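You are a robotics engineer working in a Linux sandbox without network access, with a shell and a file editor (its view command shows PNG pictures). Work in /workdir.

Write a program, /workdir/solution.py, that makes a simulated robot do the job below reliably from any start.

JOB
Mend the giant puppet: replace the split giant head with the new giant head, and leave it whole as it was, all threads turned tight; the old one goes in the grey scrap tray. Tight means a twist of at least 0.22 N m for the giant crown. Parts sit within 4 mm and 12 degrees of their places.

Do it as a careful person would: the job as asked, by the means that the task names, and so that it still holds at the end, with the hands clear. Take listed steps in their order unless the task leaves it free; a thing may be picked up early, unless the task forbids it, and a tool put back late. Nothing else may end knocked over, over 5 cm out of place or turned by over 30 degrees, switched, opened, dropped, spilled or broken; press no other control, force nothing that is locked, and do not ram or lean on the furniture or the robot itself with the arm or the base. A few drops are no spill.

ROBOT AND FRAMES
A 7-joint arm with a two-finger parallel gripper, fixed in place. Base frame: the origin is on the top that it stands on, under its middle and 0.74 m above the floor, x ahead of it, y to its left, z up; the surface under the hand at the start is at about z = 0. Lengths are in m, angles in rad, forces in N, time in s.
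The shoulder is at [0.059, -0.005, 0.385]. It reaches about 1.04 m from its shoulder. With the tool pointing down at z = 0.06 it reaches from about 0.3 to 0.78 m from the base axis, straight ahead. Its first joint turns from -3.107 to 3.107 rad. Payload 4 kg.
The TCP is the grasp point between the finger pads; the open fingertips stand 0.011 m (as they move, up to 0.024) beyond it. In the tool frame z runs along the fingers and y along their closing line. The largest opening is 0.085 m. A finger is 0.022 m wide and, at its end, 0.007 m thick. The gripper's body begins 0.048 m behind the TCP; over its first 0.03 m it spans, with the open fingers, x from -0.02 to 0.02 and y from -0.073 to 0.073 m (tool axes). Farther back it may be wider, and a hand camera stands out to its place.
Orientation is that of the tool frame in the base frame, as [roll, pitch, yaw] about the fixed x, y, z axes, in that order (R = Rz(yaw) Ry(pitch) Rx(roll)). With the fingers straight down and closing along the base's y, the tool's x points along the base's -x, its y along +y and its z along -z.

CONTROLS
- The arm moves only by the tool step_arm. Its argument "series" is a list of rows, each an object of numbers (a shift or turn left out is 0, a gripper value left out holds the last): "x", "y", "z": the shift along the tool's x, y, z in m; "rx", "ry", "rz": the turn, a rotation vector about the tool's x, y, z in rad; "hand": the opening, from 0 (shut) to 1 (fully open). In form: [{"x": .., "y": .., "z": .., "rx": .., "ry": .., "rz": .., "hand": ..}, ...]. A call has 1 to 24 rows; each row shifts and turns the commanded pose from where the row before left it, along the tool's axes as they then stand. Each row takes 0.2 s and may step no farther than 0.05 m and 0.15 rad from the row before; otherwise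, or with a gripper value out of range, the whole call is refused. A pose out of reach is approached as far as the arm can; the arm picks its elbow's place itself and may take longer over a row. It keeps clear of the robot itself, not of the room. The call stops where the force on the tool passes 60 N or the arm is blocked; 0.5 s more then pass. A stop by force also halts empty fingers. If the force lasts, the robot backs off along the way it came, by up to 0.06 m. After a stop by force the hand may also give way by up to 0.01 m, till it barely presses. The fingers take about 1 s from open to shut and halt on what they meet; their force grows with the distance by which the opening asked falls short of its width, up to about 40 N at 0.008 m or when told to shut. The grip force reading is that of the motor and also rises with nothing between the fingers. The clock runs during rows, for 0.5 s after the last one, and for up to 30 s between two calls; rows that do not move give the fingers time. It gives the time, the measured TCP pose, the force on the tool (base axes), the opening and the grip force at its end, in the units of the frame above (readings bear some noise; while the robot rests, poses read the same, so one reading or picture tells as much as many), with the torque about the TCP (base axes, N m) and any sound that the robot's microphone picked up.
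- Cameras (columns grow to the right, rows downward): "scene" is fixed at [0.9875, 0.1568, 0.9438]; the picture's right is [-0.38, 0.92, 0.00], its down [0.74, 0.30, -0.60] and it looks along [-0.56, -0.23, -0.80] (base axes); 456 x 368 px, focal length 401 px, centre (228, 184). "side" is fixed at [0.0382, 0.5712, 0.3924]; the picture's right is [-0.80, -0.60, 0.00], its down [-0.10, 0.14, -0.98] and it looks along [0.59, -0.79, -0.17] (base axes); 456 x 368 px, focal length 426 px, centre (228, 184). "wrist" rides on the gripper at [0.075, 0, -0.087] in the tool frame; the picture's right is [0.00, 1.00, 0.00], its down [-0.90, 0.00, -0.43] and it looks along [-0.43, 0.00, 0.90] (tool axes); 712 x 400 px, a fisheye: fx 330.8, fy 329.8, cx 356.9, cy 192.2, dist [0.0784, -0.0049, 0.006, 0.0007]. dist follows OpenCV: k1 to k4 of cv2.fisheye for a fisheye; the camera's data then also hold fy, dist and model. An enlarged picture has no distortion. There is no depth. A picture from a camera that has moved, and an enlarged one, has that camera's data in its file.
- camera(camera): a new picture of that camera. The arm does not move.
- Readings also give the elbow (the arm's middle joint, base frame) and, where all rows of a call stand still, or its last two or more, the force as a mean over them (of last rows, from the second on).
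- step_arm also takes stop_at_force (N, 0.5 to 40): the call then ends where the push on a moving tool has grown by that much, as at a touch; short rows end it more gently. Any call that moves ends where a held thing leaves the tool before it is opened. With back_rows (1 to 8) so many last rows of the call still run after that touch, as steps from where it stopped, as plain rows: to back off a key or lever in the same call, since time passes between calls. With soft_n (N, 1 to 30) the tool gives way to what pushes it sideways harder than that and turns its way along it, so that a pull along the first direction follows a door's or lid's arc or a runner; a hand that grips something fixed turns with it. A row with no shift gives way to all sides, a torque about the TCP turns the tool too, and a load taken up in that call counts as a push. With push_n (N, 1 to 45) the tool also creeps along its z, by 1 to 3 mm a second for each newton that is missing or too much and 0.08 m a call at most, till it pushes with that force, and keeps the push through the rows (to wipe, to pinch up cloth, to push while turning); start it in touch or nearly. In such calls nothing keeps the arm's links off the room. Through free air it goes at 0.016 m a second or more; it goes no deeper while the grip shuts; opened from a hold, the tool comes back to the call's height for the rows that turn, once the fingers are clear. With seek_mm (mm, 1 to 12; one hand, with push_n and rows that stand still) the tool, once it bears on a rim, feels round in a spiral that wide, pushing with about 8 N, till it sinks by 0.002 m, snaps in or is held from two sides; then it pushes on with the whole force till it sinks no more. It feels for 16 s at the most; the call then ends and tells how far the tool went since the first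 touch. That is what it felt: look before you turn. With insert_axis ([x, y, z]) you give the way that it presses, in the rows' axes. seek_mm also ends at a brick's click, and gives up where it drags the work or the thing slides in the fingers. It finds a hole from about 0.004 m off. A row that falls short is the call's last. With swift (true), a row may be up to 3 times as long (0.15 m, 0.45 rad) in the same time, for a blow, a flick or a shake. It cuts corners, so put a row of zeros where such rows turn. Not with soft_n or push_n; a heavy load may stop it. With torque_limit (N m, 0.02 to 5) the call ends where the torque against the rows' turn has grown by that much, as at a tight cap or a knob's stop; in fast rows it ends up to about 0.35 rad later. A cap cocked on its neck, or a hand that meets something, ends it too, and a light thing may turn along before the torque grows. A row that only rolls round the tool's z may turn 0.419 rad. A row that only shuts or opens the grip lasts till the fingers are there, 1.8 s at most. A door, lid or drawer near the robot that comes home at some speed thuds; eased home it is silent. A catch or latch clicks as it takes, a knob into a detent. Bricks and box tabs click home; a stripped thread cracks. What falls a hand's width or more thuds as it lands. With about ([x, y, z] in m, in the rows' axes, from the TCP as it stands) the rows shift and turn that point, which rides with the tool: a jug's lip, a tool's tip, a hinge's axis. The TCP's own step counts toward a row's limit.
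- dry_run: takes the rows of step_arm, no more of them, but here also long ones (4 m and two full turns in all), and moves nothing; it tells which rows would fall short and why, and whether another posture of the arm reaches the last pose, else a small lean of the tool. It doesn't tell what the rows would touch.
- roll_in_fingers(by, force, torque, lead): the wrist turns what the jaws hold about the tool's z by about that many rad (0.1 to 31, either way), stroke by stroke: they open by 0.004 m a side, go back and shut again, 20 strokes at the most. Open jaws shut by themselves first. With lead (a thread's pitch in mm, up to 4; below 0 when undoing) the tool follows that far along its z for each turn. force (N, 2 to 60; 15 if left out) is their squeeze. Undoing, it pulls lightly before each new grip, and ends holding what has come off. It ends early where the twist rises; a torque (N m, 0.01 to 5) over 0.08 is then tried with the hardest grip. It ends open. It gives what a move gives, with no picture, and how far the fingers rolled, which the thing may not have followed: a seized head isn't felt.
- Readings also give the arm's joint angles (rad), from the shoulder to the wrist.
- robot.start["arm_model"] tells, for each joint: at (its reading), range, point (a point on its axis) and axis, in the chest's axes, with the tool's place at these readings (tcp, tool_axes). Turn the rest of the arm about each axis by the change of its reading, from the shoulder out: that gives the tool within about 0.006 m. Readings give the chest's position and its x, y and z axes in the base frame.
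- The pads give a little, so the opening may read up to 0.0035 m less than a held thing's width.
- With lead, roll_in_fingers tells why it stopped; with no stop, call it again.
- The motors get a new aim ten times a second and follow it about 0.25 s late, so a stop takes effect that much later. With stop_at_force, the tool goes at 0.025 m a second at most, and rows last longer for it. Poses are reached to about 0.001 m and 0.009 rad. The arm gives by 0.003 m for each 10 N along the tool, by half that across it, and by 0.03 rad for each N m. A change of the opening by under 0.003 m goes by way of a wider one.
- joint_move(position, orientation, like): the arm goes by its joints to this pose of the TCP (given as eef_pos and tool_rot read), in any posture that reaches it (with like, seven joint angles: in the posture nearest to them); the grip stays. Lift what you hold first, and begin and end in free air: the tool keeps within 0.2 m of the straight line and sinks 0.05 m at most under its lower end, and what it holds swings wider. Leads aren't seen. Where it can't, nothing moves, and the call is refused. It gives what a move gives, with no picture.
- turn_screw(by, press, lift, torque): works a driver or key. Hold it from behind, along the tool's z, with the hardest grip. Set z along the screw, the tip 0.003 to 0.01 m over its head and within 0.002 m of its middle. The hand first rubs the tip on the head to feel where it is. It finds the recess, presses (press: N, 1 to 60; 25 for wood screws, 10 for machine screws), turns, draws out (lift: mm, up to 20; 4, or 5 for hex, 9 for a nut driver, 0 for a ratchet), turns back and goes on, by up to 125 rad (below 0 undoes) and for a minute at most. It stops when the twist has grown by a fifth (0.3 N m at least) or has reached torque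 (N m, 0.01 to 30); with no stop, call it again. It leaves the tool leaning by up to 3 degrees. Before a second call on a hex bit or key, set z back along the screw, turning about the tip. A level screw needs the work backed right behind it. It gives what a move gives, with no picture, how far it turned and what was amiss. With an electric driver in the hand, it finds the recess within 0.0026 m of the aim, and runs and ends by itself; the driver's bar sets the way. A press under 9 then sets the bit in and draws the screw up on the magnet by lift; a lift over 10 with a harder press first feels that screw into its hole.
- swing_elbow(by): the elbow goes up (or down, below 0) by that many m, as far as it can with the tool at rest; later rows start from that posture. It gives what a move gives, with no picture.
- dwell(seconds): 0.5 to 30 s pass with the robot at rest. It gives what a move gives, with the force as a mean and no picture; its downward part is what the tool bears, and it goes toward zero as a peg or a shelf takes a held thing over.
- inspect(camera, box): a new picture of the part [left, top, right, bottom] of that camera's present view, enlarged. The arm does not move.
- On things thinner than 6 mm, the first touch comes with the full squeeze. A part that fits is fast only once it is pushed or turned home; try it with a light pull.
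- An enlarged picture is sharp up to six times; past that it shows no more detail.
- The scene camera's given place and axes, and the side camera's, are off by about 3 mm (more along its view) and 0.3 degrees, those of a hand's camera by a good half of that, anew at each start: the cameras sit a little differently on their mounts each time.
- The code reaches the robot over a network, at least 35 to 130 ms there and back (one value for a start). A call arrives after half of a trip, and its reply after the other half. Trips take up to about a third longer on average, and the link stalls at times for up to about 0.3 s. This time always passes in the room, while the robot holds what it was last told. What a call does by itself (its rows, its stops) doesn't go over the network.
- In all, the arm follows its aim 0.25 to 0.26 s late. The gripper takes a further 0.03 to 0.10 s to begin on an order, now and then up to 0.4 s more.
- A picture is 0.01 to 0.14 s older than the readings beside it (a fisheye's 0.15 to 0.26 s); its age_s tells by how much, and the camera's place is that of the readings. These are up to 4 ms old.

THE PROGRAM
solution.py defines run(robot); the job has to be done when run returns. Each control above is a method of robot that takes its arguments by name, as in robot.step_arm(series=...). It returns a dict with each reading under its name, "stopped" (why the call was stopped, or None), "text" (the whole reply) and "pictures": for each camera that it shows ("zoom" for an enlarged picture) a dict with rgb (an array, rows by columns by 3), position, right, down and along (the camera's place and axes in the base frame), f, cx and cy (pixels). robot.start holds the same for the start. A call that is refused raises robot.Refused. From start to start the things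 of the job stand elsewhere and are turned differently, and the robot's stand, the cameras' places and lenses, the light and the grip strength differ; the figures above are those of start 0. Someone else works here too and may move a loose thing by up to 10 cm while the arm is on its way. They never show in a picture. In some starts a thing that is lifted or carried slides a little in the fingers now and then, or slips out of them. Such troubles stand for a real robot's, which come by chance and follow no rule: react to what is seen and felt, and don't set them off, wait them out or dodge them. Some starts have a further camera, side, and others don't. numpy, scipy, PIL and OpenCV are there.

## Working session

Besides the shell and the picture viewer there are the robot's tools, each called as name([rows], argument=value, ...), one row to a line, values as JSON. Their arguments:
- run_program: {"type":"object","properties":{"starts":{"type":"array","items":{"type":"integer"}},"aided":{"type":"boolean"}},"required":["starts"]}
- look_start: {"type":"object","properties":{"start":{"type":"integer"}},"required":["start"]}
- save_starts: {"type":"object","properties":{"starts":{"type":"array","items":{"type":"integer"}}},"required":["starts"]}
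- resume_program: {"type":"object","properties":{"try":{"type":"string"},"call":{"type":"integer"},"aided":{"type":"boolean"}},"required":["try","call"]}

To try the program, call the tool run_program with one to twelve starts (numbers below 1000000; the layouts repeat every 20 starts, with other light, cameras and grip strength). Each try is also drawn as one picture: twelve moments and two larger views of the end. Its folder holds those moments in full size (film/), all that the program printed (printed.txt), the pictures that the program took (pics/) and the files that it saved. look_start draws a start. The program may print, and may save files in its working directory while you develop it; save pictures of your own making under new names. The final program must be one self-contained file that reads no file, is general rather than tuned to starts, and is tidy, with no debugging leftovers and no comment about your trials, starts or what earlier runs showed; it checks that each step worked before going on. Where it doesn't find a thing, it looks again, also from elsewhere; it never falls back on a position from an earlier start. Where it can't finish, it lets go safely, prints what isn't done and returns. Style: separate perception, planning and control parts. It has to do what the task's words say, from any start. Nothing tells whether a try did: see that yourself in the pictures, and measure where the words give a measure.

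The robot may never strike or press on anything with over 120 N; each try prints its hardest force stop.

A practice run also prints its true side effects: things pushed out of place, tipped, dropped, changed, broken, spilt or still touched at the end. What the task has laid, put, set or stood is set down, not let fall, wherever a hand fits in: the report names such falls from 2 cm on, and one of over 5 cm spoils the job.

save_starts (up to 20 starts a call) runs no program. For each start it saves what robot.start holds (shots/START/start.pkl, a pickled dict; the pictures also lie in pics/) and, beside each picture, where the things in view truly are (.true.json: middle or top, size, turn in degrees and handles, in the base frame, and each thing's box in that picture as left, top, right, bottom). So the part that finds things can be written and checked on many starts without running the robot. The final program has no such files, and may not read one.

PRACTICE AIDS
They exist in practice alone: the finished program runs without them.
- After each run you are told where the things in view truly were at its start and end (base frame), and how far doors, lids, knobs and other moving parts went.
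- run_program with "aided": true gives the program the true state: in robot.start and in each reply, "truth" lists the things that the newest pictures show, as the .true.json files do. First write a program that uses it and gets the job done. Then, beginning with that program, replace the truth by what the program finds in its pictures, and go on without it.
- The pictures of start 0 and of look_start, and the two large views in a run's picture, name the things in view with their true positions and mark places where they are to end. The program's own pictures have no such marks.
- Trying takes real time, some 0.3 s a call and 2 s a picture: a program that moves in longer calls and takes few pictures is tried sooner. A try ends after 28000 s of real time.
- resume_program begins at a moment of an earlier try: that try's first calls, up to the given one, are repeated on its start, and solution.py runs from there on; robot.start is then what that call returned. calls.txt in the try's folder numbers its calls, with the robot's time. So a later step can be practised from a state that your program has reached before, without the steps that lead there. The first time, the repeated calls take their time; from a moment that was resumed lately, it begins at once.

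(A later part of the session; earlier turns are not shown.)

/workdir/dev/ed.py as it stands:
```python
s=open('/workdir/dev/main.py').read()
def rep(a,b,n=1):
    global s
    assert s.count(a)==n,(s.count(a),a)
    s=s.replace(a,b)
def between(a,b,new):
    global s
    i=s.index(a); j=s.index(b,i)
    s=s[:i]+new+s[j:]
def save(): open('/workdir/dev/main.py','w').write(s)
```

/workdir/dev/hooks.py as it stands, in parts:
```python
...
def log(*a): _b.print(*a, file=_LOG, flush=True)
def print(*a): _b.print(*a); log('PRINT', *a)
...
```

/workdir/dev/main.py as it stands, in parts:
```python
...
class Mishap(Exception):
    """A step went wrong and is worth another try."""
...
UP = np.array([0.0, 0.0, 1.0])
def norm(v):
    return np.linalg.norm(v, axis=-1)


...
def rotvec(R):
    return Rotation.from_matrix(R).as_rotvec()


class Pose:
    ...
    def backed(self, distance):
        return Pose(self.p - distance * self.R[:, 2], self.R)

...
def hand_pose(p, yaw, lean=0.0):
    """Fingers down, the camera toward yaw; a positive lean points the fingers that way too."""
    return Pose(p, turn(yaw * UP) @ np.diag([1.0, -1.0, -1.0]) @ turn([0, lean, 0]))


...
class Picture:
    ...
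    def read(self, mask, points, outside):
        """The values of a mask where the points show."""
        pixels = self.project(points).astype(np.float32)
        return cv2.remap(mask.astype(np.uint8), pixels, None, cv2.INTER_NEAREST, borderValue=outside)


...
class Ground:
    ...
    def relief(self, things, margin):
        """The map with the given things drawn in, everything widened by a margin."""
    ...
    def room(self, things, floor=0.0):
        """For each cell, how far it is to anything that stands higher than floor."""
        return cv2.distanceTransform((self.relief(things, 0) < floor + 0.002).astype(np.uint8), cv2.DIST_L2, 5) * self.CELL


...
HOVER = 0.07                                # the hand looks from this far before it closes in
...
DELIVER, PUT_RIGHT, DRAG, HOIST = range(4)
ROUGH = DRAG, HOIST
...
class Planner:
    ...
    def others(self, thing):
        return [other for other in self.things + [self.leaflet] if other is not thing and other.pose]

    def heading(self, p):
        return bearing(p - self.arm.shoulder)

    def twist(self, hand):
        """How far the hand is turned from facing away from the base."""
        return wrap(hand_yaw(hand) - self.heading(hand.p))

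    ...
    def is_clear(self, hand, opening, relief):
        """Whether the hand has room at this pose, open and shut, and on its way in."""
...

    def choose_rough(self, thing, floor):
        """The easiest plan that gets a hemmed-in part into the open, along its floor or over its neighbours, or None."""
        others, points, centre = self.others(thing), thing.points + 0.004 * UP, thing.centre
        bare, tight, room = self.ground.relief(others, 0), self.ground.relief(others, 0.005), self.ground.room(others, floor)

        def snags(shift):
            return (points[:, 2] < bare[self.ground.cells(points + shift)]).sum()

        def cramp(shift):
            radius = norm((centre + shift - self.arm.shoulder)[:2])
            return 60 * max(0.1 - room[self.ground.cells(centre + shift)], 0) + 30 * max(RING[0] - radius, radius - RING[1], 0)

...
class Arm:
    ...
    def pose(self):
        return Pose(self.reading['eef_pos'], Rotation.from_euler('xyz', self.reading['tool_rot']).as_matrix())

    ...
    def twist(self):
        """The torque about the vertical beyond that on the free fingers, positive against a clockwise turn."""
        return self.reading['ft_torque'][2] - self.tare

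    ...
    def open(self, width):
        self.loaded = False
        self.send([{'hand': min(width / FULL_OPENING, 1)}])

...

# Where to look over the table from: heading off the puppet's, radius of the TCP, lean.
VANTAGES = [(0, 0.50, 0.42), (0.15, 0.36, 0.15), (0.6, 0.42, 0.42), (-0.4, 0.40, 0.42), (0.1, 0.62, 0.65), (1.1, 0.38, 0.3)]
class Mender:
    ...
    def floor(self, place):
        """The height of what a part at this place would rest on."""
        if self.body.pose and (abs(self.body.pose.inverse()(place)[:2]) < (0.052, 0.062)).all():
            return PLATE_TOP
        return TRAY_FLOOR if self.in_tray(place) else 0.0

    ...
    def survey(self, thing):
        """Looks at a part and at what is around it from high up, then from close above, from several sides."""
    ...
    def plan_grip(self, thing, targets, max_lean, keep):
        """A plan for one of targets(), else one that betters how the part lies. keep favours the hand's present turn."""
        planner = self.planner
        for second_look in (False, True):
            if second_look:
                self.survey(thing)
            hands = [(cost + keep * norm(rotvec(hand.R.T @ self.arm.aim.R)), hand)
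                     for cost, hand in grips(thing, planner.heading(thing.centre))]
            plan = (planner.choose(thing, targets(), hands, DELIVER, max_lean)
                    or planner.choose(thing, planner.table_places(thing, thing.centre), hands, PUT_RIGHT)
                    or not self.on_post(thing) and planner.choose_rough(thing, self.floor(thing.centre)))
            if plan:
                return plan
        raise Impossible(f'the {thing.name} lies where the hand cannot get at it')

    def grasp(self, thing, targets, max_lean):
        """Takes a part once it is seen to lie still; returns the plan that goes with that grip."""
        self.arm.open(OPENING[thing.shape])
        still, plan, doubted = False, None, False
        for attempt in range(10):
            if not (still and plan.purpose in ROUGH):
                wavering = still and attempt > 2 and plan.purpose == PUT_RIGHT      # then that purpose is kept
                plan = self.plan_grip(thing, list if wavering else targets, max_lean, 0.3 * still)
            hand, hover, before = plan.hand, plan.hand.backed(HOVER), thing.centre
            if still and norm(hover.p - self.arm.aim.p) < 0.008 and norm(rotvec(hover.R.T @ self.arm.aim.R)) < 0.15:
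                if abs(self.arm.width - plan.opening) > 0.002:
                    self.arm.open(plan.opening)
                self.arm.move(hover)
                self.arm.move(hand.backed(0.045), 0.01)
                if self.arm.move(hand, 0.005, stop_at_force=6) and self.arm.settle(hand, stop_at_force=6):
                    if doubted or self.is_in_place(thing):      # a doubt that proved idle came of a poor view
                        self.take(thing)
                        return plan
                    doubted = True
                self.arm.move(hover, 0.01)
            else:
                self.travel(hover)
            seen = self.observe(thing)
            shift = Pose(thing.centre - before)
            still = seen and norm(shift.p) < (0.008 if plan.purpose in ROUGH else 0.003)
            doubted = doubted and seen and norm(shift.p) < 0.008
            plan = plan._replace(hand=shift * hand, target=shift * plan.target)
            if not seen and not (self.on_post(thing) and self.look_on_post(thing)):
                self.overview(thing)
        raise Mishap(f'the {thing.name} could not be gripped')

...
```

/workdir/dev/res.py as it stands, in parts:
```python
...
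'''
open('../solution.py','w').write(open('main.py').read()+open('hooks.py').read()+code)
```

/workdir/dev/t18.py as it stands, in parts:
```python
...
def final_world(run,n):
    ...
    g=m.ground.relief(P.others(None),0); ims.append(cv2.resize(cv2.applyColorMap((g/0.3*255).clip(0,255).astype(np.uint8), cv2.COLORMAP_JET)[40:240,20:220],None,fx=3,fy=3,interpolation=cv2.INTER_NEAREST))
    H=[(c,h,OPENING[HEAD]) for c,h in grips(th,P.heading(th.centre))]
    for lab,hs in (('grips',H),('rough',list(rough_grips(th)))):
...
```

```bash
cd /workdir; head -90 runs/034_start418/log.txt | cut -c1-210
```

```text
 > overview() #1 t=487
 > overview(tray) #4 t=489
   - observe(tray) True [ 652.9 -262.2    0. ] tilt 0 err [-0.1  1.8] q 0.79 0.99 cpu 1.8
 < overview(tray)  [ 652.9 -262.2    0. ] tilt 0 err [-0.1  1.8]  cpu 10.0
 > mount_new_head() #10 t=510
   > overview(new head) #10 t=510
     - observe(new head) True [ 452.2 -303.6   25.8] tilt 90 err [-0.9  1.   0.2] truetilt 91 q 0.96 0.97 cpu 4.3
   < overview(new head)  [ 452.2 -303.6   25.8] tilt 90 err [-0.9  1.   0.2] truetilt 91  cpu 10.1
   > grasp(new head) #16 t=520
     - choose(new head) None [ 452.2 -303.6   25.8] tilt 90 err [-0.9  1.   0.2] truetilt 91  cpu 0.2
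     - choose(new head) twist 1.08 lean 0.00 open 0.078 -> [666.3 -22.5  25.8] tilt 1.57 purpose 1 [ 452.2 -303.6   25.8] tilt 90 err [-0.9  1.   0.2] truetilt 91  cpu 0.4
     - observe(new head) True [ 453.7 -304.2   26.2] tilt 91 err [0.5 0.4 0.3] truetilt 91 q 0.94 0.97 cpu 3.8
     - choose(new head) None [ 453.7 -304.2   26.2] tilt 91 err [0.5 0.4 0.3] truetilt 91  cpu 0.2
     - choose(new head) twist 1.08 lean 0.00 open 0.078 -> [666.3 -22.5  26.2] tilt 1.58 purpose 1 [ 453.7 -304.2   26.2] tilt 91 err [0.5 0.4 0.3] truetilt 91  cpu 0.4
   < grasp(new head)  [ 453.7 -304.2   26.2] tilt 91 err [0.5 0.4 0.3] truetilt 90  cpu 6.3
   > lift(new head) #32 t=547
     - check_hold(new head)  [ 453.6 -304.2   38.9] tilt 91 err [0.5 0.3 0.6] truetilt 90 q 0.95 0.97 cpu 2.0
   < lift(new head)  [ 453.6 -304.2   38.9] tilt 91 err [0.5 0.3 0.6] truetilt 90  cpu 2.0
    #37 [0.4386, -0.3036, 0.1986] F [-0.8, -0.9, 0.3] T -0.02 w 0.0002 stopped in row 12: the held thing left the tool
PRINT Trying again: it slipped out of the fingers.
 > recover(new head) #37 t=554
   - look_on_post(new head) False pose None q 0.95 0.97 cpu 2.6
   > overview(split head,new head) #44 t=567
     - observe(split head) True [ 678.1 -234.9   29.9] tilt 91 err [ 0.1  2.  -0.2] truetilt 91 q 0.74 1.00 cpu 3.5
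     - observe(new head) True [ 387.5 -361.3   25.5] tilt 89 err [-0.3  0.6  1.3] truetilt 89 q 0.93 0.98 cpu 3.4
   < overview(split head,new head)  [ 678.1 -234.9   29.9] tilt 91 err [ 0.1  2.  -0.2] truetilt 91 [ 387.5 -361.3   25.5] tilt 89 err [-0.3  0.6  1.3] truetilt 89  cpu 12.8
 < recover(new head)  [ 387.5 -361.3   25.5] tilt 89 err [-0.3  0.6  1.3] truetilt 89  cpu 15.3
 > mount_new_head() #53 t=584
   > overview(new head) #53 t=584
     - observe(new head) True [ 387.6 -361.3   25.6] tilt 89 err [-0.3  0.6  1.4] truetilt 89 q 0.93 0.98 cpu 3.8
   < overview(new head)  [ 387.6 -361.3   25.6] tilt 89 err [-0.3  0.6  1.4] truetilt 89  cpu 10.4
   > grasp(new head) #59 t=597
     - choose(new head) None [ 387.6 -361.3   25.6] tilt 89 err [-0.3  0.6  1.4] truetilt 89  cpu 0.3
     - choose(new head) twist -1.56 lean 0.00 open 0.078 -> [667.3 -22.7  25. ] tilt 1.56 purpose 1 [ 387.6 -361.3   25.6] tilt 89 err [-0.3  0.6  1.4] truetilt 89  cpu 0.2
     - observe(new head) True [ 387.9 -362.    24.9] tilt 89 err [ 0.  -0.1  0.9] truetilt 89 q 0.88 0.96 cpu 3.4
     - choose(new head) None [ 387.9 -362.    24.9] tilt 89 err [ 0.  -0.1  0.9] truetilt 89  cpu 0.2
     - choose(new head) twist -1.55 lean 0.15 open 0.078 -> [667.3 -22.7  24.7] tilt 1.55 purpose 1 [ 387.9 -362.    24.9] tilt 89 err [ 0.  -0.1  0.9] truetilt 89  cpu 0.4
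     - observe(new head) True [ 387.9 -362.2   25.4] tilt 89 err [ 0.1 -0.2  1.4] truetilt 89 q 0.90 0.97 cpu 4.5
     - choose(new head) None [ 387.9 -362.2   25.4] tilt 89 err [ 0.1 -0.2  1.4] truetilt 89  cpu 0.2
     - choose(new head) twist -1.56 lean 0.15 open 0.078 -> [667.3 -22.7  24.8] tilt 1.55 purpose 1 [ 387.9 -362.2   25.4] tilt 89 err [ 0.1 -0.2  1.4] truetilt 89  cpu 0.3
   < grasp(new head)  [ 387.9 -362.2   25.4] tilt 89 err [ 0.1 -0.2  0.4] truetilt 89  cpu 10.9
   > lift(new head) #83 t=633
     - check_hold(new head)  [ 388.1 -363.1   37.6] tilt 89 err [-0.4  0.4  1.3] truetilt 89 q 0.89 0.93 cpu 1.9
   < lift(new head)  [ 388.1 -363.1   37.6] tilt 89 err [-0.4  0.4  1.3] truetilt 89  cpu 1.9
   > lower(new head) #90 t=649
     - check_hold(new head)  [655.  -24.   39.4] tilt 83 err [0.  0.5 1.1] truetilt 83 q 0.95 0.98 cpu 1.7
      #95 [0.6571, -0.0882, 0.0295] F [0.2, 0.6, 0.2] T 0.0 w 0.0507 stopped in row 10: TOUCH
     - check_hold(new head)  [667.2 -22.5  25.9] tilt 89 err [-0.4  0.4  1.8] truetilt 89 q 0.95 0.94 cpu 1.9
   < lower(new head)  [667.2 -22.5  25.9] tilt 89 err [-0.4  0.4  1.8] truetilt 89  cpu 3.6
   - observe(new head) True [667.3 -22.7  25.2] tilt 89 err [-0.6  0.3  1.3] truetilt 89 q 0.97 0.95 cpu 3.3
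   > grasp(new head) #103 t=662
     - choose(new head) None [667.3 -22.7  25.2] tilt 89 err [-0.6  0.3  1.3] truetilt 89  cpu 0.4
     - choose(new head) twist 1.56 lean 0.75 open 0.078 -> [658.5 -58.7   0. ] tilt 0.00 purpose 1 [667.3 -22.7  25.2] tilt 89 err [-0.6  0.3  1.3] truetilt 89  cpu 2.0
      #107 [0.6486, -0.1179, 0.1399] F [-0.2, 0.9, -0.8] T -0.03 w 0.0788 out of reach, approached as far as the arm can: row 1
     - observe(new head) True [667.1 -22.9  25.8] tilt 89 err [-0.7  0.   1.4] truetilt 89 q 0.95 0.99 cpu 4.3
     - choose(new head) None [667.1 -22.9  25.8] tilt 89 err [-0.7  0.   1.4] truetilt 89  cpu 0.2
     - choose(new head) twist 1.56 lean 0.75 open 0.078 -> [658.5 -58.6   0. ] tilt 0.00 purpose 1 [667.1 -22.9  25.8] tilt 89 err [-0.7  0.   1.4] truetilt 89  cpu 2.9
   < grasp(new head)  [667.1 -22.9  25.8] tilt 89 err [ 1.3 -1.   0.4] truetilt 89  cpu 11.9
   > lift(new head) #124 t=696
     - check_hold(new head)  [663.2 -21.4  37.1] tilt 89 err [-0.6  0.1  1.1] truetilt 89 q 0.97 0.98 cpu 1.6
   < lift(new head)  [663.2 -21.4  37.1] tilt 89 err [-0.6  0.1  1.1] truetilt 89  cpu 1.6
    #131 [0.6576, -0.0768, 0.0753] F [0.4, 0.5, 0.0] T -0.01 w 0.0001 stopped in row 5: the held thing left the tool
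PRINT Trying again: it slipped out of the fingers.
 > recover(new head) #131 t=705
   > overview(split head,new head) #134 t=713
     - observe(split head) True [ 677.9 -235.1   29.7] tilt 91 err [-0.1  1.8 -0.4] truetilt 91 q 0.74 1.00 cpu 3.7
     - observe(new head) True [699.9 -87.3  25.1] tilt 89 err [-0.7  2.1 -0.1] truetilt 89 q 0.95 0.96 cpu 5.5
   < overview(split head,new head)  [ 677.9 -235.1   29.7] tilt 91 err [-0.1  1.8 -0.4] truetilt 91 [699.9 -87.3  25.1] tilt 89 err [-0.7  2.1 -0.1] truetilt 89  cpu 17.3
 < recover(new head)  [699.9 -87.3  25.1] tilt 89 err [-0.7  2.1 -0.1] truetilt 89  cpu 17.3
 > mount_new_head() #144 t=735
   > overview(new head) #144 t=735
     - observe(new head) True [699.9 -87.1  25.1] tilt 89 err [-0.7  2.2 -0.1] truetilt 89 q 0.95 0.96 cpu 5.0
   < overview(new head)  [699.9 -87.1  25.1] tilt 89 err [-0.7  2.2 -0.1] truetilt 89  cpu 11.5
   > grasp(new head) #150 t=750
     - choose(new head) twist -0.17 lean 1.20 open 0.078 -> [ 422.1 -217.3  112. ] tilt 0.00 purpose 0 [699.9 -87.1  25.1] tilt 89 err [-0.7  2.2 -0.1] truetilt 89  cpu 0.2
      #157 LOW ELBOW step_arm [0.4787, 0.0, 0.4151] tcp [0.5728, -0.0494, 0.0528] q [0.007, 1.497, -0.113, 2.271, -0.326, -1.833, -0.087]
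        #158 LOW ELBOW step_arm [0.4787, 0.0, 0.4151] tcp [0.5725, -0.0492, 0.0532] q [0.007, 1.496, -0.113, 2.272, -0.326, -1.831, -0.086]
     - observe(new head) True [699.7 -88.8  24.6] tilt 89 err [-0.8  0.5 -0.3] truetilt 89 q 0.94 0.97 cpu 4.6
     - choose(new head) twist -0.17 lean 1.05 open 0.078 -> [ 422.1 -217.3  112. ] tilt 0.00 purpose 0 [699.7 -88.8  24.6] tilt 89 err [-0.8  0.5 -0.3] truetilt 89  cpu 0.2
     - observe(new head) True [700.1 -89.   24.8] tilt 89 err [-0.5  0.2 -0.2] truetilt 89 q 0.96 0.98 cpu 4.4
     - choose(new head) twist -0.17 lean 1.20 open 0.078 -> [ 422.1 -217.3  112. ] tilt 0.00 purpose 0 [700.1 -89.   24.8] tilt 89 err [-0.5  0.2 -0.2] truetilt 89  cpu 0.2
      #167 LOW ELBOW step_arm [0.4807, -0.0159, 0.4167] tcp [0.5704, -0.0519, 0.0528] q [-0.026, 1.501, -0.134, 2.279, -0.304, -1.845, -0.056]
        #168 LOW ELBOW step_arm [0.4786, -0.0176, 0.417] tcp [0.5702, -0.0523, 0.0531] q [-0.026, 1.497, -0.134, 2.281, -0.304, -1.843, -0.056]
     - observe(new head) True [699.9 -88.7  24.6] tilt 89 err [-0.7  0.5 -0.2] truetilt 89 q 0.95 0.98 cpu 3.6
     - choose(new head) twist -0.17 lean 1.05 open 0.078 -> [ 422.1 -217.3  112. ] tilt 0.00 purpose 0 [699.9 -88.7  24.6] tilt 89 err [-0.7  0.5 -0.2] truetilt 89  cpu 0.1
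     - observe(new head) True [699.9 -88.6  24.8] tilt 89 err [-0.7  0.6 -0.2] truetilt 89 q 0.96 0.98 cpu 3.5
     - choose(new head) twist -0.17 lean 1.20 open 0.078 -> [ 422.1 -217.3  112. ] tilt 0.00 purpose 0 [699.9 -88.6  24.8] tilt 89 err [-0.7  0.6 -0.2] truetilt 89  cpu 0.3
      #177 LOW ELBOW step_arm [0.4811, -0.0164, 0.4152] tcp [0.572, -0.0523, 0.0533] q [-0.019, 1.499, -0.129, 2.274, -0.309, -1.841, -0.054]
        #178 LOW ELBOW step_arm [0.4794, -0.016, 0.4167] tcp [0.572, -0.0523, 0.0536] q [-0.021, 1.497, -0.131, 2.276, -0.309, -1.84, -0.054]
     - observe(new head) True [699.7 -89.   24.7] tilt 89 err [-0.9  0.3 -0.2] truetilt 89 q 0.94 0.97 cpu 3.6
```

View /workdir/runs/034_start418/film.png

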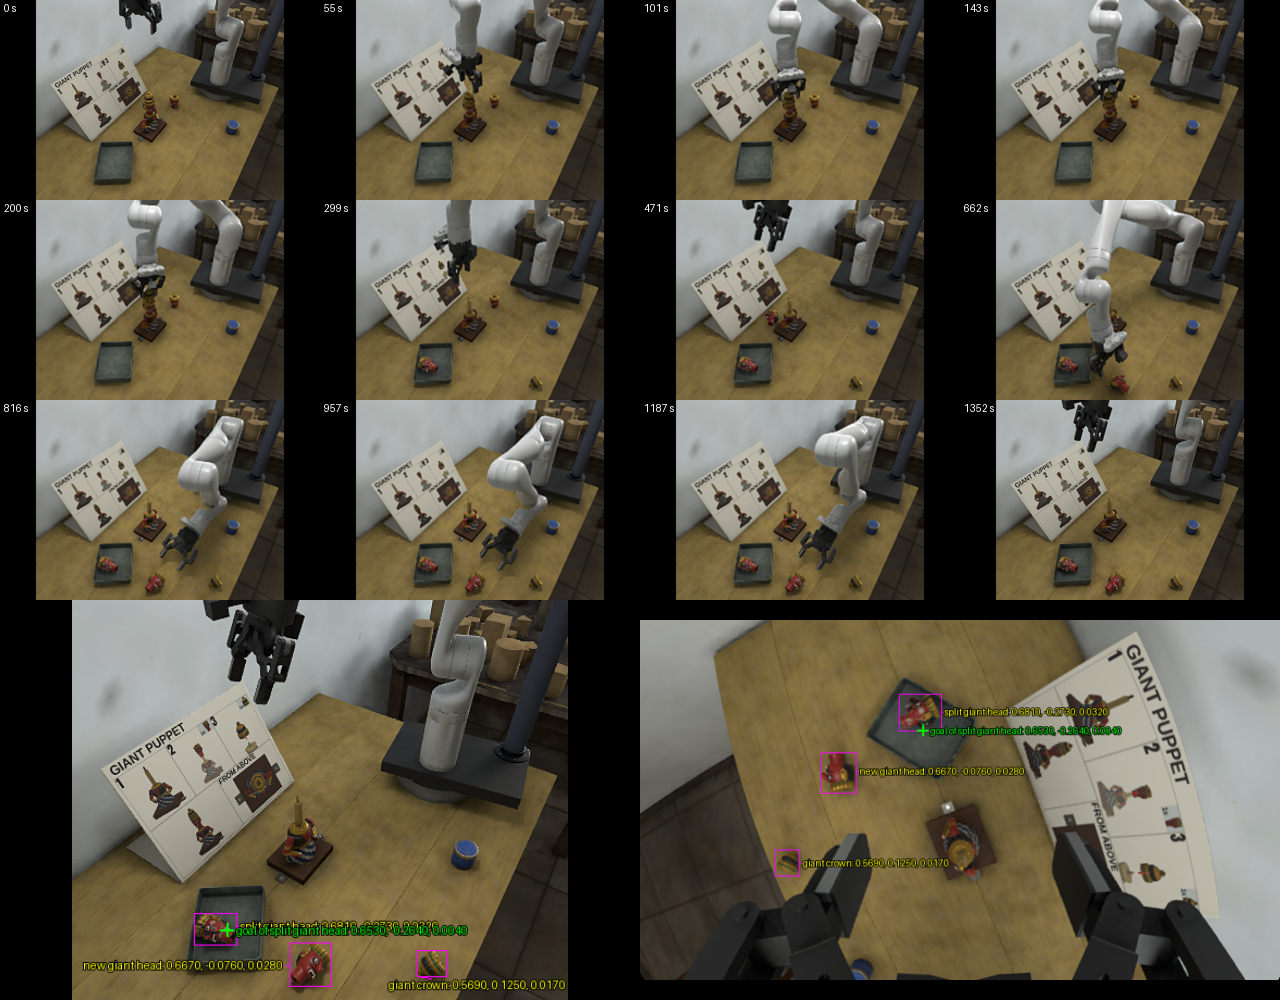

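```bash
cd /workdir/dev; cat > e38.py <<'E'
from ed import *
between('''        still, plan, doubted = False, None, False''','''                if abs(self.arm.width - plan.opening)''','''        still, plan, doubted = 0, None, False       # still counts the looks in a row that found the part unmoved
        for _ in range(12):
            if not still or still < PATIENCE[plan.purpose]:
                plan = self.plan_grip(thing, targets, max_lean, 0.3 if still else 0.0)
            hand, hover, before = plan.hand, plan.hand.backed(HOVER), thing.centre
            if still and norm(hover.p - self.arm.aim.p) < 0.008 and norm(rotvec(hover.R.T @ self.arm.aim.R)) < 0.15:
''')
rep('''still = seen and norm(shift.p) < (0.008 if plan.purpose in ROUGH else 0.003)''','''still = still + 1 if seen and norm(shift.p) < (0.008 if plan.purpose in ROUGH else 0.003) else 0''')
rep('''# Where to look over the table from''','''# After so many looks at an unmoved part a plan stands, lest two near-equal ones take turns.
PATIENCE = {DELIVER: 5, PUT_RIGHT: 3, DRAG: 1, HOIST: 1}

# Where to look over the table from''')
save()
E
python e38.py; sed -n '/    def grasp/,/    def lift/p' main.py
cat > placehook.py <<'E'
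# dev only: sets each part down once between puppet and leaflet, to exercise the rough grips
_rng = _rnd.Random(int(_t.time() * 1000))
_BUDGET = {'crown': 1, 'split head': 1, 'new head': 1}
_travel0 = Mender.travel
def _travel(self, goal):
    th = self.held
    if th and _BUDGET.get(th.name, 0) > 0 and self.leaflet.pose and _rng.random() < 0.7:
        _BUDGET[th.name] -= 1
        p = self.leaflet.pose([_rng.uniform(0.0, 0.02), _rng.uniform(-0.13, 0.13), 0]); p[2] = 0
        for z in (0.15, 0.18, 0.21, 0.24):
            h = hand_pose(p + z * UP, self.planner.heading(p))
            if self.planner.is_clear(h, 0.085, self.ground.relief(self.planner.others(th), 0.012)): break
        _travel0(self, h)
        log('DEVDROP', th.name, (self.arm.pose * self.hold).p * 1000)
        self.robot.step_arm(series=[{'hand': 0.8}, {}, {}])
        self.arm.reading = self.robot.step_arm(series=[{}]); self.arm.aim = self.arm.pose; self.arm.loaded = False
        raise Mishap('dev drop')
    return _travel0(self, goal)
Mender.travel = _travel
E
python - <<'P'
h=open('hooks.py').read().replace('#DROPS',open('placehook.py').read())
open('../solution.py','w').write(open('main.py').read()+h)
P
python -m py_compile ../solution.py; rm -rf ../__pycache__
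```

```text
    def grasp(self, thing, targets, max_lean):
        """Takes a part once it is seen to lie still; returns the plan that goes with that grip."""
        self.arm.open(OPENING[thing.shape])
        still, plan, doubted = 0, None, False       # still counts the looks in a row that found the part unmoved
        for _ in range(12):
            if not still or still < PATIENCE[plan.purpose]:
                plan = self.plan_grip(thing, targets, max_lean, 0.3 if still else 0.0)
            hand, hover, before = plan.hand, plan.hand.backed(HOVER), thing.centre
            if still and norm(hover.p - self.arm.aim.p) < 0.008 and norm(rotvec(hover.R.T @ self.arm.aim.R)) < 0.15:
                if abs(self.arm.width - plan.opening) > 0.002:
                    self.arm.open(plan.opening)
                self.arm.move(hover)
                self.arm.move(hand.backed(0.045), 0.01)
                if self.arm.move(hand, 0.005, stop_at_force=6) and self.arm.settle(hand, stop_at_force=6):
                    if doubted or self.is_in_place(thing):      # a doubt that proved idle came of a poor view
                        self.take(thing)
                        return plan
                    doubted = True
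                self.arm.move(hover, 0.01)
            else:
                self.travel(hover)
            seen = self.observe(thing)
            shift = Pose(thing.centre - before)
            still = still + 1 if seen and norm(shift.p) < (0.008 if plan.purpose in ROUGH else 0.003) else 0
            doubted = doubted and seen and norm(shift.p) < 0.008
            plan = plan._replace(hand=shift * hand, target=shift * plan.target)
            if not seen and not (self.on_post(thing) and self.look_on_post(thing)):
                self.overview(thing)
        raise Mishap(f'the {thing.name} could not be gripped')

    def bring_out(self, plan):
        """Takes a roughly gripped part to the plan's target, sets it down by touch and lets go."""
        start, rise = self.held.centre, 0.004 if plan.purpose == DRAG else 0.02
        shift = (plan.target(self.held.shape.centre) - start) * (1, 1, 0)
        self.arm.move(self.arm.aim.raised(rise), 0.002)
        if plan.purpose == DRAG:
            self.arm.move(Pose(shift) * self.arm.aim, 0.005, stop_at_force=8)
        else:
            self.travel(Pose(shift) * self.arm.aim)
        drop = rise + self.floor(start) - self.floor(start + shift)
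        self.arm.move(self.arm.aim.raised(-drop - 0.002), 0.002, stop_at_force=4)
        self.let_go(plan.opening)

    def lift(self):
```

run_program(starts=[420,421,422,424,425,426,427,428,429,430], aided=true)

```text
start 420: the program ran to its end; ended at 497 s after 319 calls; force stops 0; side effects: none; picture: runs/035_start420/film.png
truly, at the start (base frame, m): new giant head middle [0.43, 0.019, 0.036], turned -143.0 degrees; giant crown middle [0.493, -0.147, 0.208], turned 171.0 degrees; split giant head middle [0.494, -0.143, 0.148], turned 171.0 degrees; grey scrap tray top [0.744, -0.198, 0.004], turned 171.0 degrees
truly, at the end (base frame, m): new giant head middle [0.494, -0.143, 0.148], turned 171.0 degrees; giant crown middle [0.439, -0.306, 0.029], turned 162.0 degrees; split giant head middle [0.745, -0.199, 0.04], turned -99.0 degrees; grey scrap tray top [0.744, -0.198, 0.004], turned 171.0 degrees
Trying again: dev drop.
Not done: screwing the crown on (the crown lies where the hand cannot get at it).

start 421: the program ran to its end; ended at 1031 s after 697 calls; force stops 0; side effects: none; picture: runs/035_start421/film.png
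truly, at the start (base frame, m): new giant head middle [0.279, -0.204, 0.036], turned 142.0 degrees; giant crown middle [0.493, -0.217, 0.208], turned 171.0 degrees; split giant head middle [0.494, -0.214, 0.148], turned 171.0 degrees; grey scrap tray top [0.737, -0.223, 0.004], turned 148.0 degrees; giant leaflet middle [0.45, -0.482, 0.133], turned 171.0 degrees
truly, at the end (base frame, m): new giant head middle [0.493, -0.214, 0.148], turned 170.0 degrees; giant crown middle [0.493, -0.217, 0.208], turned 101.0 degrees; split giant head middle [0.738, -0.22, 0.023], turned -58.0 degrees; grey scrap tray top [0.737, -0.223, 0.004], turned 148.0 degrees
Trying again: dev drop.
Trying again: dev drop.
Trying again: dev drop.
The crown is tight at 0.46 N m.
The puppet is mended.

start 422: the program ran to its end; ended at 1008 s after 622 calls; force stops 0; side effects: none; picture: runs/035_start422/film.png
truly, at the start (base frame, m): new giant head middle [0.268, -0.159, 0.036], turned -30.0 degrees; giant crown middle [0.422, -0.217, 0.208], turned 171.0 degrees; split giant head middle [0.423, -0.214, 0.148], turned 171.0 degrees; grey scrap tray top [0.684, -0.196, 0.004], turned 166.0 degrees
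truly, at the end (base frame, m): new giant head middle [0.422, -0.214, 0.148], turned 171.0 degrees; giant crown middle [0.422, -0.217, 0.208], turned -145.0 degrees; split giant head middle [0.684, -0.193, 0.032], turned -33.0 degrees; grey scrap tray top [0.684, -0.196, 0.004], turned 166.0 degrees
Trying again: dev drop.
Trying again: dev drop.
The crown is tight at 0.36 N m.
The puppet is mended.

start 424: the program ran to its end; ended at 1057 s after 703 calls; force stops 0; side effects: none; picture: runs/035_start424/film.png
truly, at the start (base frame, m): new giant head middle [0.528, -0.082, 0.036], turned 121.0 degrees; giant crown middle [0.493, -0.217, 0.208], turned 171.0 degrees; split giant head middle [0.494, -0.214, 0.148], turned 171.0 degrees; grey scrap tray top [0.71, -0.19, 0.004], turned -150.0 degrees; giant leaflet middle [0.442, -0.475, 0.133], turned 169.0 degrees
truly, at the end (base frame, m): new giant head middle [0.493, -0.213, 0.148], turned 170.0 degrees; giant crown middle [0.493, -0.217, 0.208], turned -131.0 degrees; split giant head middle [0.715, -0.188, 0.023], turned -146.0 degrees; grey scrap tray top [0.71, -0.19, 0.004], turned -150.0 degrees
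Trying again: dev drop.
Trying again: dev drop.
Trying again: dev drop.
The crown is tight at 0.36 N m.
The puppet is mended.

start 425: the program ran to its end; ended at 641 s after 449 calls; force stops 0; side effects: none; picture: runs/035_start425/film.png
truly, at the start (base frame, m): new giant head middle [0.564, -0.124, 0.036], turned 160.0 degrees; giant crown middle [0.493, -0.288, 0.208], turned 171.0 degrees; split giant head middle [0.494, -0.284, 0.148], turned 171.0 degrees; grey scrap tray top [0.745, -0.338, 0.004], turned -176.0 degrees
truly, at the end (base frame, m): new giant head middle [0.493, -0.284, 0.148], turned 171.0 degrees; giant crown middle [0.493, -0.288, 0.208], turned 114.0 degrees; split giant head middle [0.741, -0.339, 0.04], turned -114.0 degrees; grey scrap tray top [0.745, -0.338, 0.004], turned -176.0 degrees
Trying again: dev drop.
The crown is tight at 0.47 N m.
The puppet is mended.

start 426: the program ran to its end; ended at 885 s after 569 calls; force stops 0; side effects: none; picture: runs/035_start426/film.png
truly, at the start (base frame, m): new giant head middle [0.252, -0.141, 0.036], turned 122.0 degrees; giant crown middle [0.422, -0.359, 0.208], turned 171.0 degrees; split giant head middle [0.423, -0.355, 0.148], turned 171.0 degrees; grey scrap tray top [0.696, -0.3, 0.004], turned 138.0 degrees; blue paint tin middle [0.276, -0.011, 0.025], turned 175.0 degrees
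truly, at the end (base frame, m): new giant head middle [0.423, -0.355, 0.148], turned 171.0 degrees; giant crown middle [0.422, -0.359, 0.208], turned -154.0 degrees; split giant head middle [0.695, -0.296, 0.023], turned 123.0 degrees; grey scrap tray top [0.696, -0.3, 0.004], turned 138.0 degrees
Trying again: dev drop.
Trying again: dev drop.
Trying again: dev drop.
The crown is tight at 0.37 N m.
The puppet is mended.

start 427: the program ran to its end; ended at 755 s after 507 calls; force stops 0; side effects: none; picture: runs/035_start427/film.png
truly, at the start (base frame, m): new giant head middle [0.549, -0.232, 0.036], turned -10.0 degrees; giant crown middle [0.493, -0.359, 0.208], turned 171.0 degrees; split giant head middle [0.494, -0.355, 0.148], turned 171.0 degrees; grey scrap tray top [0.746, -0.416, 0.004], turned -167.0 degrees
truly, at the end (base frame, m): new giant head middle [0.493, -0.355, 0.148], turned 171.0 degrees; giant crown middle [0.493, -0.359, 0.208], turned -128.0 degrees; split giant head middle [0.72, -0.4, 0.032], turned -120.0 degrees; grey scrap tray top [0.746, -0.416, 0.004], turned -167.0 degrees
Trying again: dev drop.
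The crown is tight at 0.42 N m.
The puppet is mended.

start 428: the program ran to its end; ended at 793 s after 536 calls; force stops 0; side effects: none; picture: runs/035_start428/film.png
truly, at the start (base frame, m): new giant head middle [0.082, -0.245, 0.036], turned 66.0 degrees; giant crown middle [0.145, -0.452, 0.208], turned 126.0 degrees; split giant head middle [0.148, -0.45, 0.148], turned 126.0 degrees; grey scrap tray top [0.374, -0.607, 0.004], turned 95.0 degrees
truly, at the end (base frame, m): new giant head middle [0.148, -0.45, 0.148], turned 127.0 degrees; giant crown middle [0.145, -0.452, 0.208], turned 61.0 degrees; split giant head middle [0.374, -0.605, 0.04], turned -159.0 degrees; grey scrap tray top [0.374, -0.607, 0.004], turned 95.0 degrees
Trying again: dev drop.
Trying again: dev drop.
The crown is tight at 0.42 N m.
The puppet is mended.

start 429: the program ran to its end; ended at 998 s after 686 calls; force stops 0; side effects: none; picture: runs/035_start429/film.png
truly, at the start (base frame, m): new giant head middle [0.323, -0.123, 0.036], turned 100.0 degrees; giant crown middle [0.422, -0.217, 0.208], turned 171.0 degrees; split giant head middle [0.423, -0.214, 0.148], turned 171.0 degrees; grey scrap tray top [0.648, -0.131, 0.004], turned -173.0 degrees
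truly, at the end (base frame, m): new giant head middle [0.423, -0.213, 0.148], turned 171.0 degrees; giant crown middle [0.422, -0.217, 0.208], turned -39.0 degrees; split giant head middle [0.648, -0.131, 0.032], turned 25.0 degrees; grey scrap tray top [0.648, -0.131, 0.004], turned -173.0 degrees
Trying again: dev drop.
Trying again: dev drop.
Trying again: dev drop.
The crown is tight at 0.36 N m.
The puppet is mended.

start 430: the program ran to its end; ended at 930 s after 618 calls; force stops 0; side effects: none; picture: runs/035_start430/film.png
truly, at the start (base frame, m): new giant head middle [0.368, -0.113, 0.036], turned 35.0 degrees; giant crown middle [0.493, -0.217, 0.208], turned 171.0 degrees; split giant head middle [0.494, -0.214, 0.148], turned 171.0 degrees; grey scrap tray top [0.773, -0.183, 0.004], turned -169.0 degrees; giant leaflet middle [0.45, -0.483, 0.133], turned 171.0 degrees
truly, at the end (base frame, m): new giant head middle [0.494, -0.213, 0.148], turned 171.0 degrees; giant crown middle [0.493, -0.217, 0.208], turned -143.0 degrees; split giant head middle [0.776, -0.182, 0.023], turned -161.0 degrees; grey scrap tray top [0.773, -0.183, 0.004], turned -169.0 degrees
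Trying again: dev drop.
Trying again: dev drop.
The crown is tight at 0.44 N m.
The puppet is mended.
```

```bash
cd /workdir; grep -E "purpose [23]|bring_out" runs/035_*/log.txt | cut -c1-190 | sed 's/runs.035_//; s/log.txt://' | head -50; echo; tail -25 runs/035_start420/log.txt | cut -c1-190
```

```text
start421/     - choose_rough(split head) twist -1.05 lean 0.30 open 0.084 -> [ 403.9 -306.6   18.2] tilt 1.47 purpose 2 [ 433.9 -358.5   18.2] tilt 84 err [ 0.5 -0.6  0.8] t
start421/   > bring_out(split head) #240 t=366
start421/   < bring_out(split head)  [ 403.4 -305.8   18.1] tilt 84 err [1.1 0.4 0.9] truetilt 84  cpu 0.0
start421/     - choose_rough(new head) twist -0.67 lean 0.00 open 0.071 -> [ 307.1 -297.3   18.2] tilt 1.47 purpose 3 [ 499.4 -363.6   18.2] tilt 84 err [-0.3 -0.5  0.9] tru
start421/   > bring_out(new head) #363 t=575
start421/   < bring_out(new head)  [ 304.9 -294.9   18.1] tilt 83 err [3.2 2.2 1.1] truetilt 84  cpu 0.1
start424/     - choose_rough(split head) twist -0.79 lean 0.30 open 0.085 -> [ 332.7 -241.4   18.1] tilt 1.47 purpose 2 [ 417.6 -326.2   18.1] tilt 84 err [1.5 0.  0.8] true
start424/   > bring_out(split head) #243 t=359
start424/   < bring_out(split head)  [ 333.4 -241.6   18.3] tilt 84 err [1.3 1.9 1.1] truetilt 84  cpu 0.0
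start424/     - choose_rough(crown) twist 1.96 lean 0.00 open 0.052 -> [ 607.4 -326.4    0. ] tilt 0.00 purpose 2 [ 529.5 -371.4    0. ] tilt 0 err [1.5 0.6 0. ] truetilt 0 
start424/   > bring_out(crown) #543 t=818
start424/   < bring_out(crown)  [ 605.2 -326.9   -0.1] tilt 0 err [ 0.2  0.1 -0.1] truetilt 0  cpu 0.0
start427/     - choose_rough(split head) twist -0.86 lean 0.30 open 0.081 -> [ 260.2 -383.5   26.4] tilt 1.58 purpose 2 [ 345.  -468.4   26.4] tilt 91 err [-0.3  0.4  0.4] t
start427/   > bring_out(split head) #227 t=343
start427/   < bring_out(split head)  [ 261.6 -384.5   26.2] tilt 91 err [0.2 0.2 0.1] truetilt 91  cpu 0.0
start430/     - choose_rough(split head) twist -1.06 lean 0.30 open 0.084 -> [ 338.3 -257.6   17.9] tilt 1.46 purpose 2 [ 423.2 -342.4   17.9] tilt 84 err [-0.8  1.   0.7] t
start430/   > bring_out(split head) #231 t=348
start430/   < bring_out(split head)  [ 340.9 -257.5   19.4] tilt 84 err [ 0.9 -0.   2.3] truetilt 84  cpu 0.0

     - check_hold(new head)  [ 493.5 -147.7  201.8] tilt 0 err [-0.  -0.4  0.8] truetilt 0 dyaw -1 q 0.95 0.98 cpu 1.2
     - check_hold(new head)  [ 493.5 -146.5  183.3] tilt 0 err [ 0.2 -0.5  0.3] truetilt 0 dyaw -0 q 0.96 0.95 cpu 1.7
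     - check_hold(new head)  [ 493.6 -148.3  183.8] tilt 0 err [ 0.2 -0.1  0.8] truetilt 0 dyaw -0 q 0.96 0.93 cpu 1.4
     - check_hold(new head)  [ 493.5 -147.4  183.2] tilt 0 err [ 0.2 -0.4  0.2] truetilt 0 dyaw -1 q 0.96 0.94 cpu 1.6
      #282 [0.4929, -0.1467, 0.1721] F [0.4, 0.7, -0.4] T 0.01 w 0.0514 stopped in row 2: TOUCH
     - check_hold(new head)  [ 493.5 -147.6  112.8] tilt 0 err [ 0.1 -0.3  0.8] truetilt 0 dyaw -0 q 0.94 0.72 cpu 1.4
   < slide_down_post(new head)  [ 493.5 -147.6  112.8] tilt 0 err [ 0.1 -0.3  0.8] truetilt 0 dyaw -0  cpu 8.8
   - observe(new head) True [ 493.3 -148.   113.1] tilt 0 err [-0.1 -0.6  1. ] truetilt 0 dyaw -0 q 0.95 0.83 cpu 0.7
 > screw_on_crown() #290 t=434
   > overview(crown) #290 t=434
     - observe(crown) True [ 440.5 -287.4   18.1] tilt 65 err [ 0.5 -3.1 -0.8] truetilt 66 q 0.88 0.96 cpu 1.8
   < overview(crown)  [ 440.5 -287.4   18.1] tilt 65 err [ 0.5 -3.1 -0.8] truetilt 66  cpu 7.0
   > grasp(crown) #296 t=446
     - choose(crown) None [ 440.5 -287.4   18.1] tilt 65 err [ 0.5 -3.1 -0.8] truetilt 66  cpu 0.2
     - choose(crown) None [ 440.5 -287.4   18.1] tilt 65 err [ 0.5 -3.1 -0.8] truetilt 66  cpu 0.2
     - choose_rough(crown) None [ 440.5 -287.4   18.1] tilt 65 err [ 0.5 -3.1 -0.8] truetilt 66  cpu 3.6
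     > overview() #297 t=449
     - observe(crown) True [ 441.5 -285.4   19.9] tilt 65 err [ 1.6 -1.1  1.2] truetilt 66 q 0.92 0.96 cpu 1.8
     - observe(crown) True [ 441.2 -285.9   20.1] tilt 65 err [ 1.3 -1.6  1.3] truetilt 66 q 0.95 0.97 cpu 2.1
     - observe(crown) True [ 440.2 -285.5   20.2] tilt 65 err [ 0.3 -1.3  1.3] truetilt 66 q 0.94 0.97 cpu 2.0
     - choose(crown) None [ 440.2 -285.5   20.2] tilt 65 err [ 0.3 -1.3  1.3] truetilt 66  cpu 0.2
     - choose(crown) None [ 440.2 -285.5   20.2] tilt 65 err [ 0.3 -1.3  1.3] truetilt 66  cpu 0.2
     - choose_rough(crown) None [ 440.2 -285.5   20.2] tilt 65 err [ 0.3 -1.3  1.3] truetilt 66  cpu 2.9
PRINT Not done: screwing the crown on (the crown lies where the hand cannot get at it).
END clock 496.6 calls 319 cpu 122.717440167 min elbow 0.5199 j3 1.29 offset [-0.1 -0.7 -0.2]
```

View /workdir/runs/035_start420/film.png

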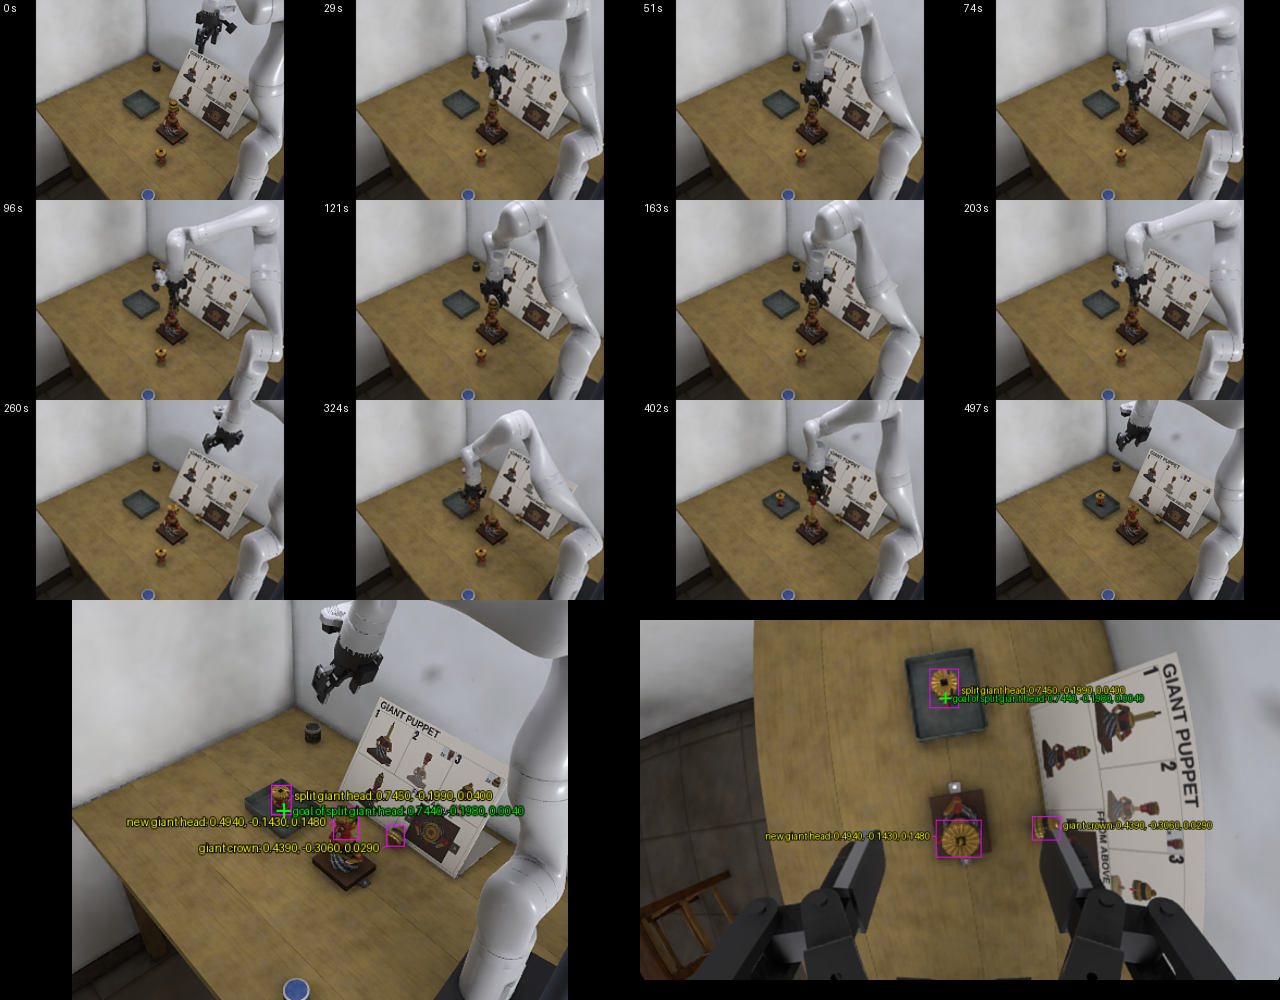

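```bash
cd /workdir; grep -c DEVDROP runs/035_*/log.txt | awk -F: '{s+=$2} END {print s}'; cd dev; sed -i "s/for run,n,name in .*:/for run,n,name in [(sys.argv[1],int(sys.argv[2]),sys.argv[3])]:/; s/OPENING\[HEAD\]/OPENING[th.shape]/" t18.py; python t18.py 035_start420 317 crown
```

```text
21
035_start420 [ 0.441 -0.286  0.02 ] leaflet [0.003 0.029 0.029]
grips 90 84 0
[[-0.009  2.188  0.     0.068  0.36 ]
 [-0.01   2.191  0.15   0.068  0.36 ]
 [-0.012 -0.963  0.45   0.068  0.36 ]
 [-0.013  2.188  0.     0.068  0.24 ]
 [-0.014  2.184  0.15   0.068  0.36 ]
 [-0.014 -0.957  0.15   0.068  0.36 ]]
rough 2160 1539 0
[[-0.001  2.217  0.25   0.052  2.179]
 [-0.001  1.961  0.     0.052  1.789]
 [-0.002  1.965  0.25   0.053  2.468]
 [-0.004 -1.188  0.3    0.052  1.789]
 [-0.004 -0.925  0.3    0.052  1.474]
 [-0.006  2.223  0.     0.052  1.474]]
```

View /workdir/dev/m.png

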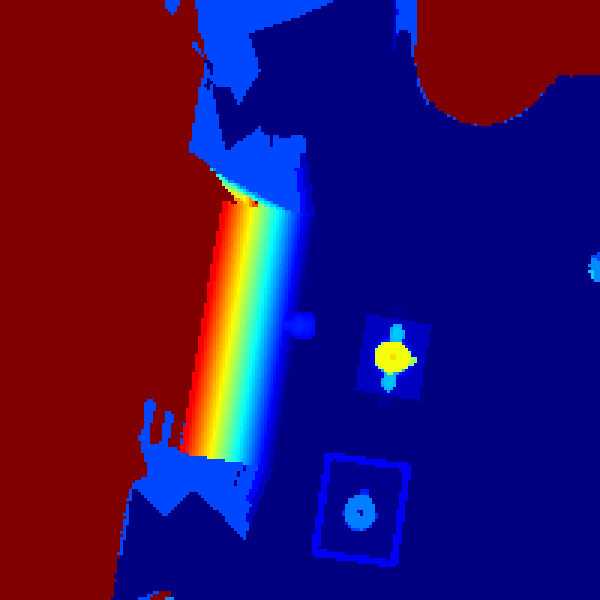

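```bash
cd /workdir/dev; cat > e39.py <<'E'
from ed import *
rep('def choose_rough(self, thing, floor):','def choose_rough(self, thing, floor, margin):')
rep('''bare, tight, room = self.ground.relief(others, 0), self.ground.relief(others, 0.005), self.ground.room(others, floor)''',
    '''bare, tight, room = self.ground.relief(others, 0), self.ground.relief(others, margin), self.ground.room(others, floor)''')
rep('''        for second_look in (False, True):
            if second_look:
                self.survey(thing)
''','''        for look_again, margin in ((False, 0.005), (True, 0.005), (False, 0.0)):
            if look_again:
                self.survey(thing)
''')
rep('planner.choose_rough(thing, self.floor(thing.centre)))','planner.choose_rough(thing, self.floor(thing.centre), margin))')
save()
E
python e39.py; cat > t19.py <<'E'
from t18 import *
Mender.survey=lambda *a:None
for run,n,name in (('033_start418',327,'new'),('033_start423',261,'old'),('035_start420',317,'crown')):
    m=final_world(run,n); P=m.planner; th=getattr(m,name); t0=time.process_time()
    p=m.plan_grip(th,list,0.5,0)
    print(run,p.purpose,p.opening,P.twist(p.hand),np.pi-p.hand.tilt,th.pose.p,p.target.p,time.process_time()-t0)
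E
python t19.py; awk 'length>132' main.py; python - <<'P'
h=open('hooks.py').read().replace('#DROPS',open('placehook.py').read())
open('../solution.py','w').write(open('main.py').read()+h)
P
python -m py_compile ../solution.py; rm -rf ../__pycache__
```

```text
033_start418 2 0.08135724020492406 -0.4495675456819379 0.38807980219107696 [ 0.339 -0.37   0.02 ] [ 0.294 -0.292  0.02 ] 3.617817997000003
033_start423 3 0.07043831822821144 -0.6283281453796725 1.4901161193847656e-08 [ 0.144 -0.566  0.015] [ 0.362 -0.47   0.015] 3.262076299999997
035_start420 2 0.05201947556049596 -0.925362860893177 0.30000000000000027 [ 0.441 -0.286  0.02 ] [ 0.356 -0.201  0.02 ] 11.855606281999997
```

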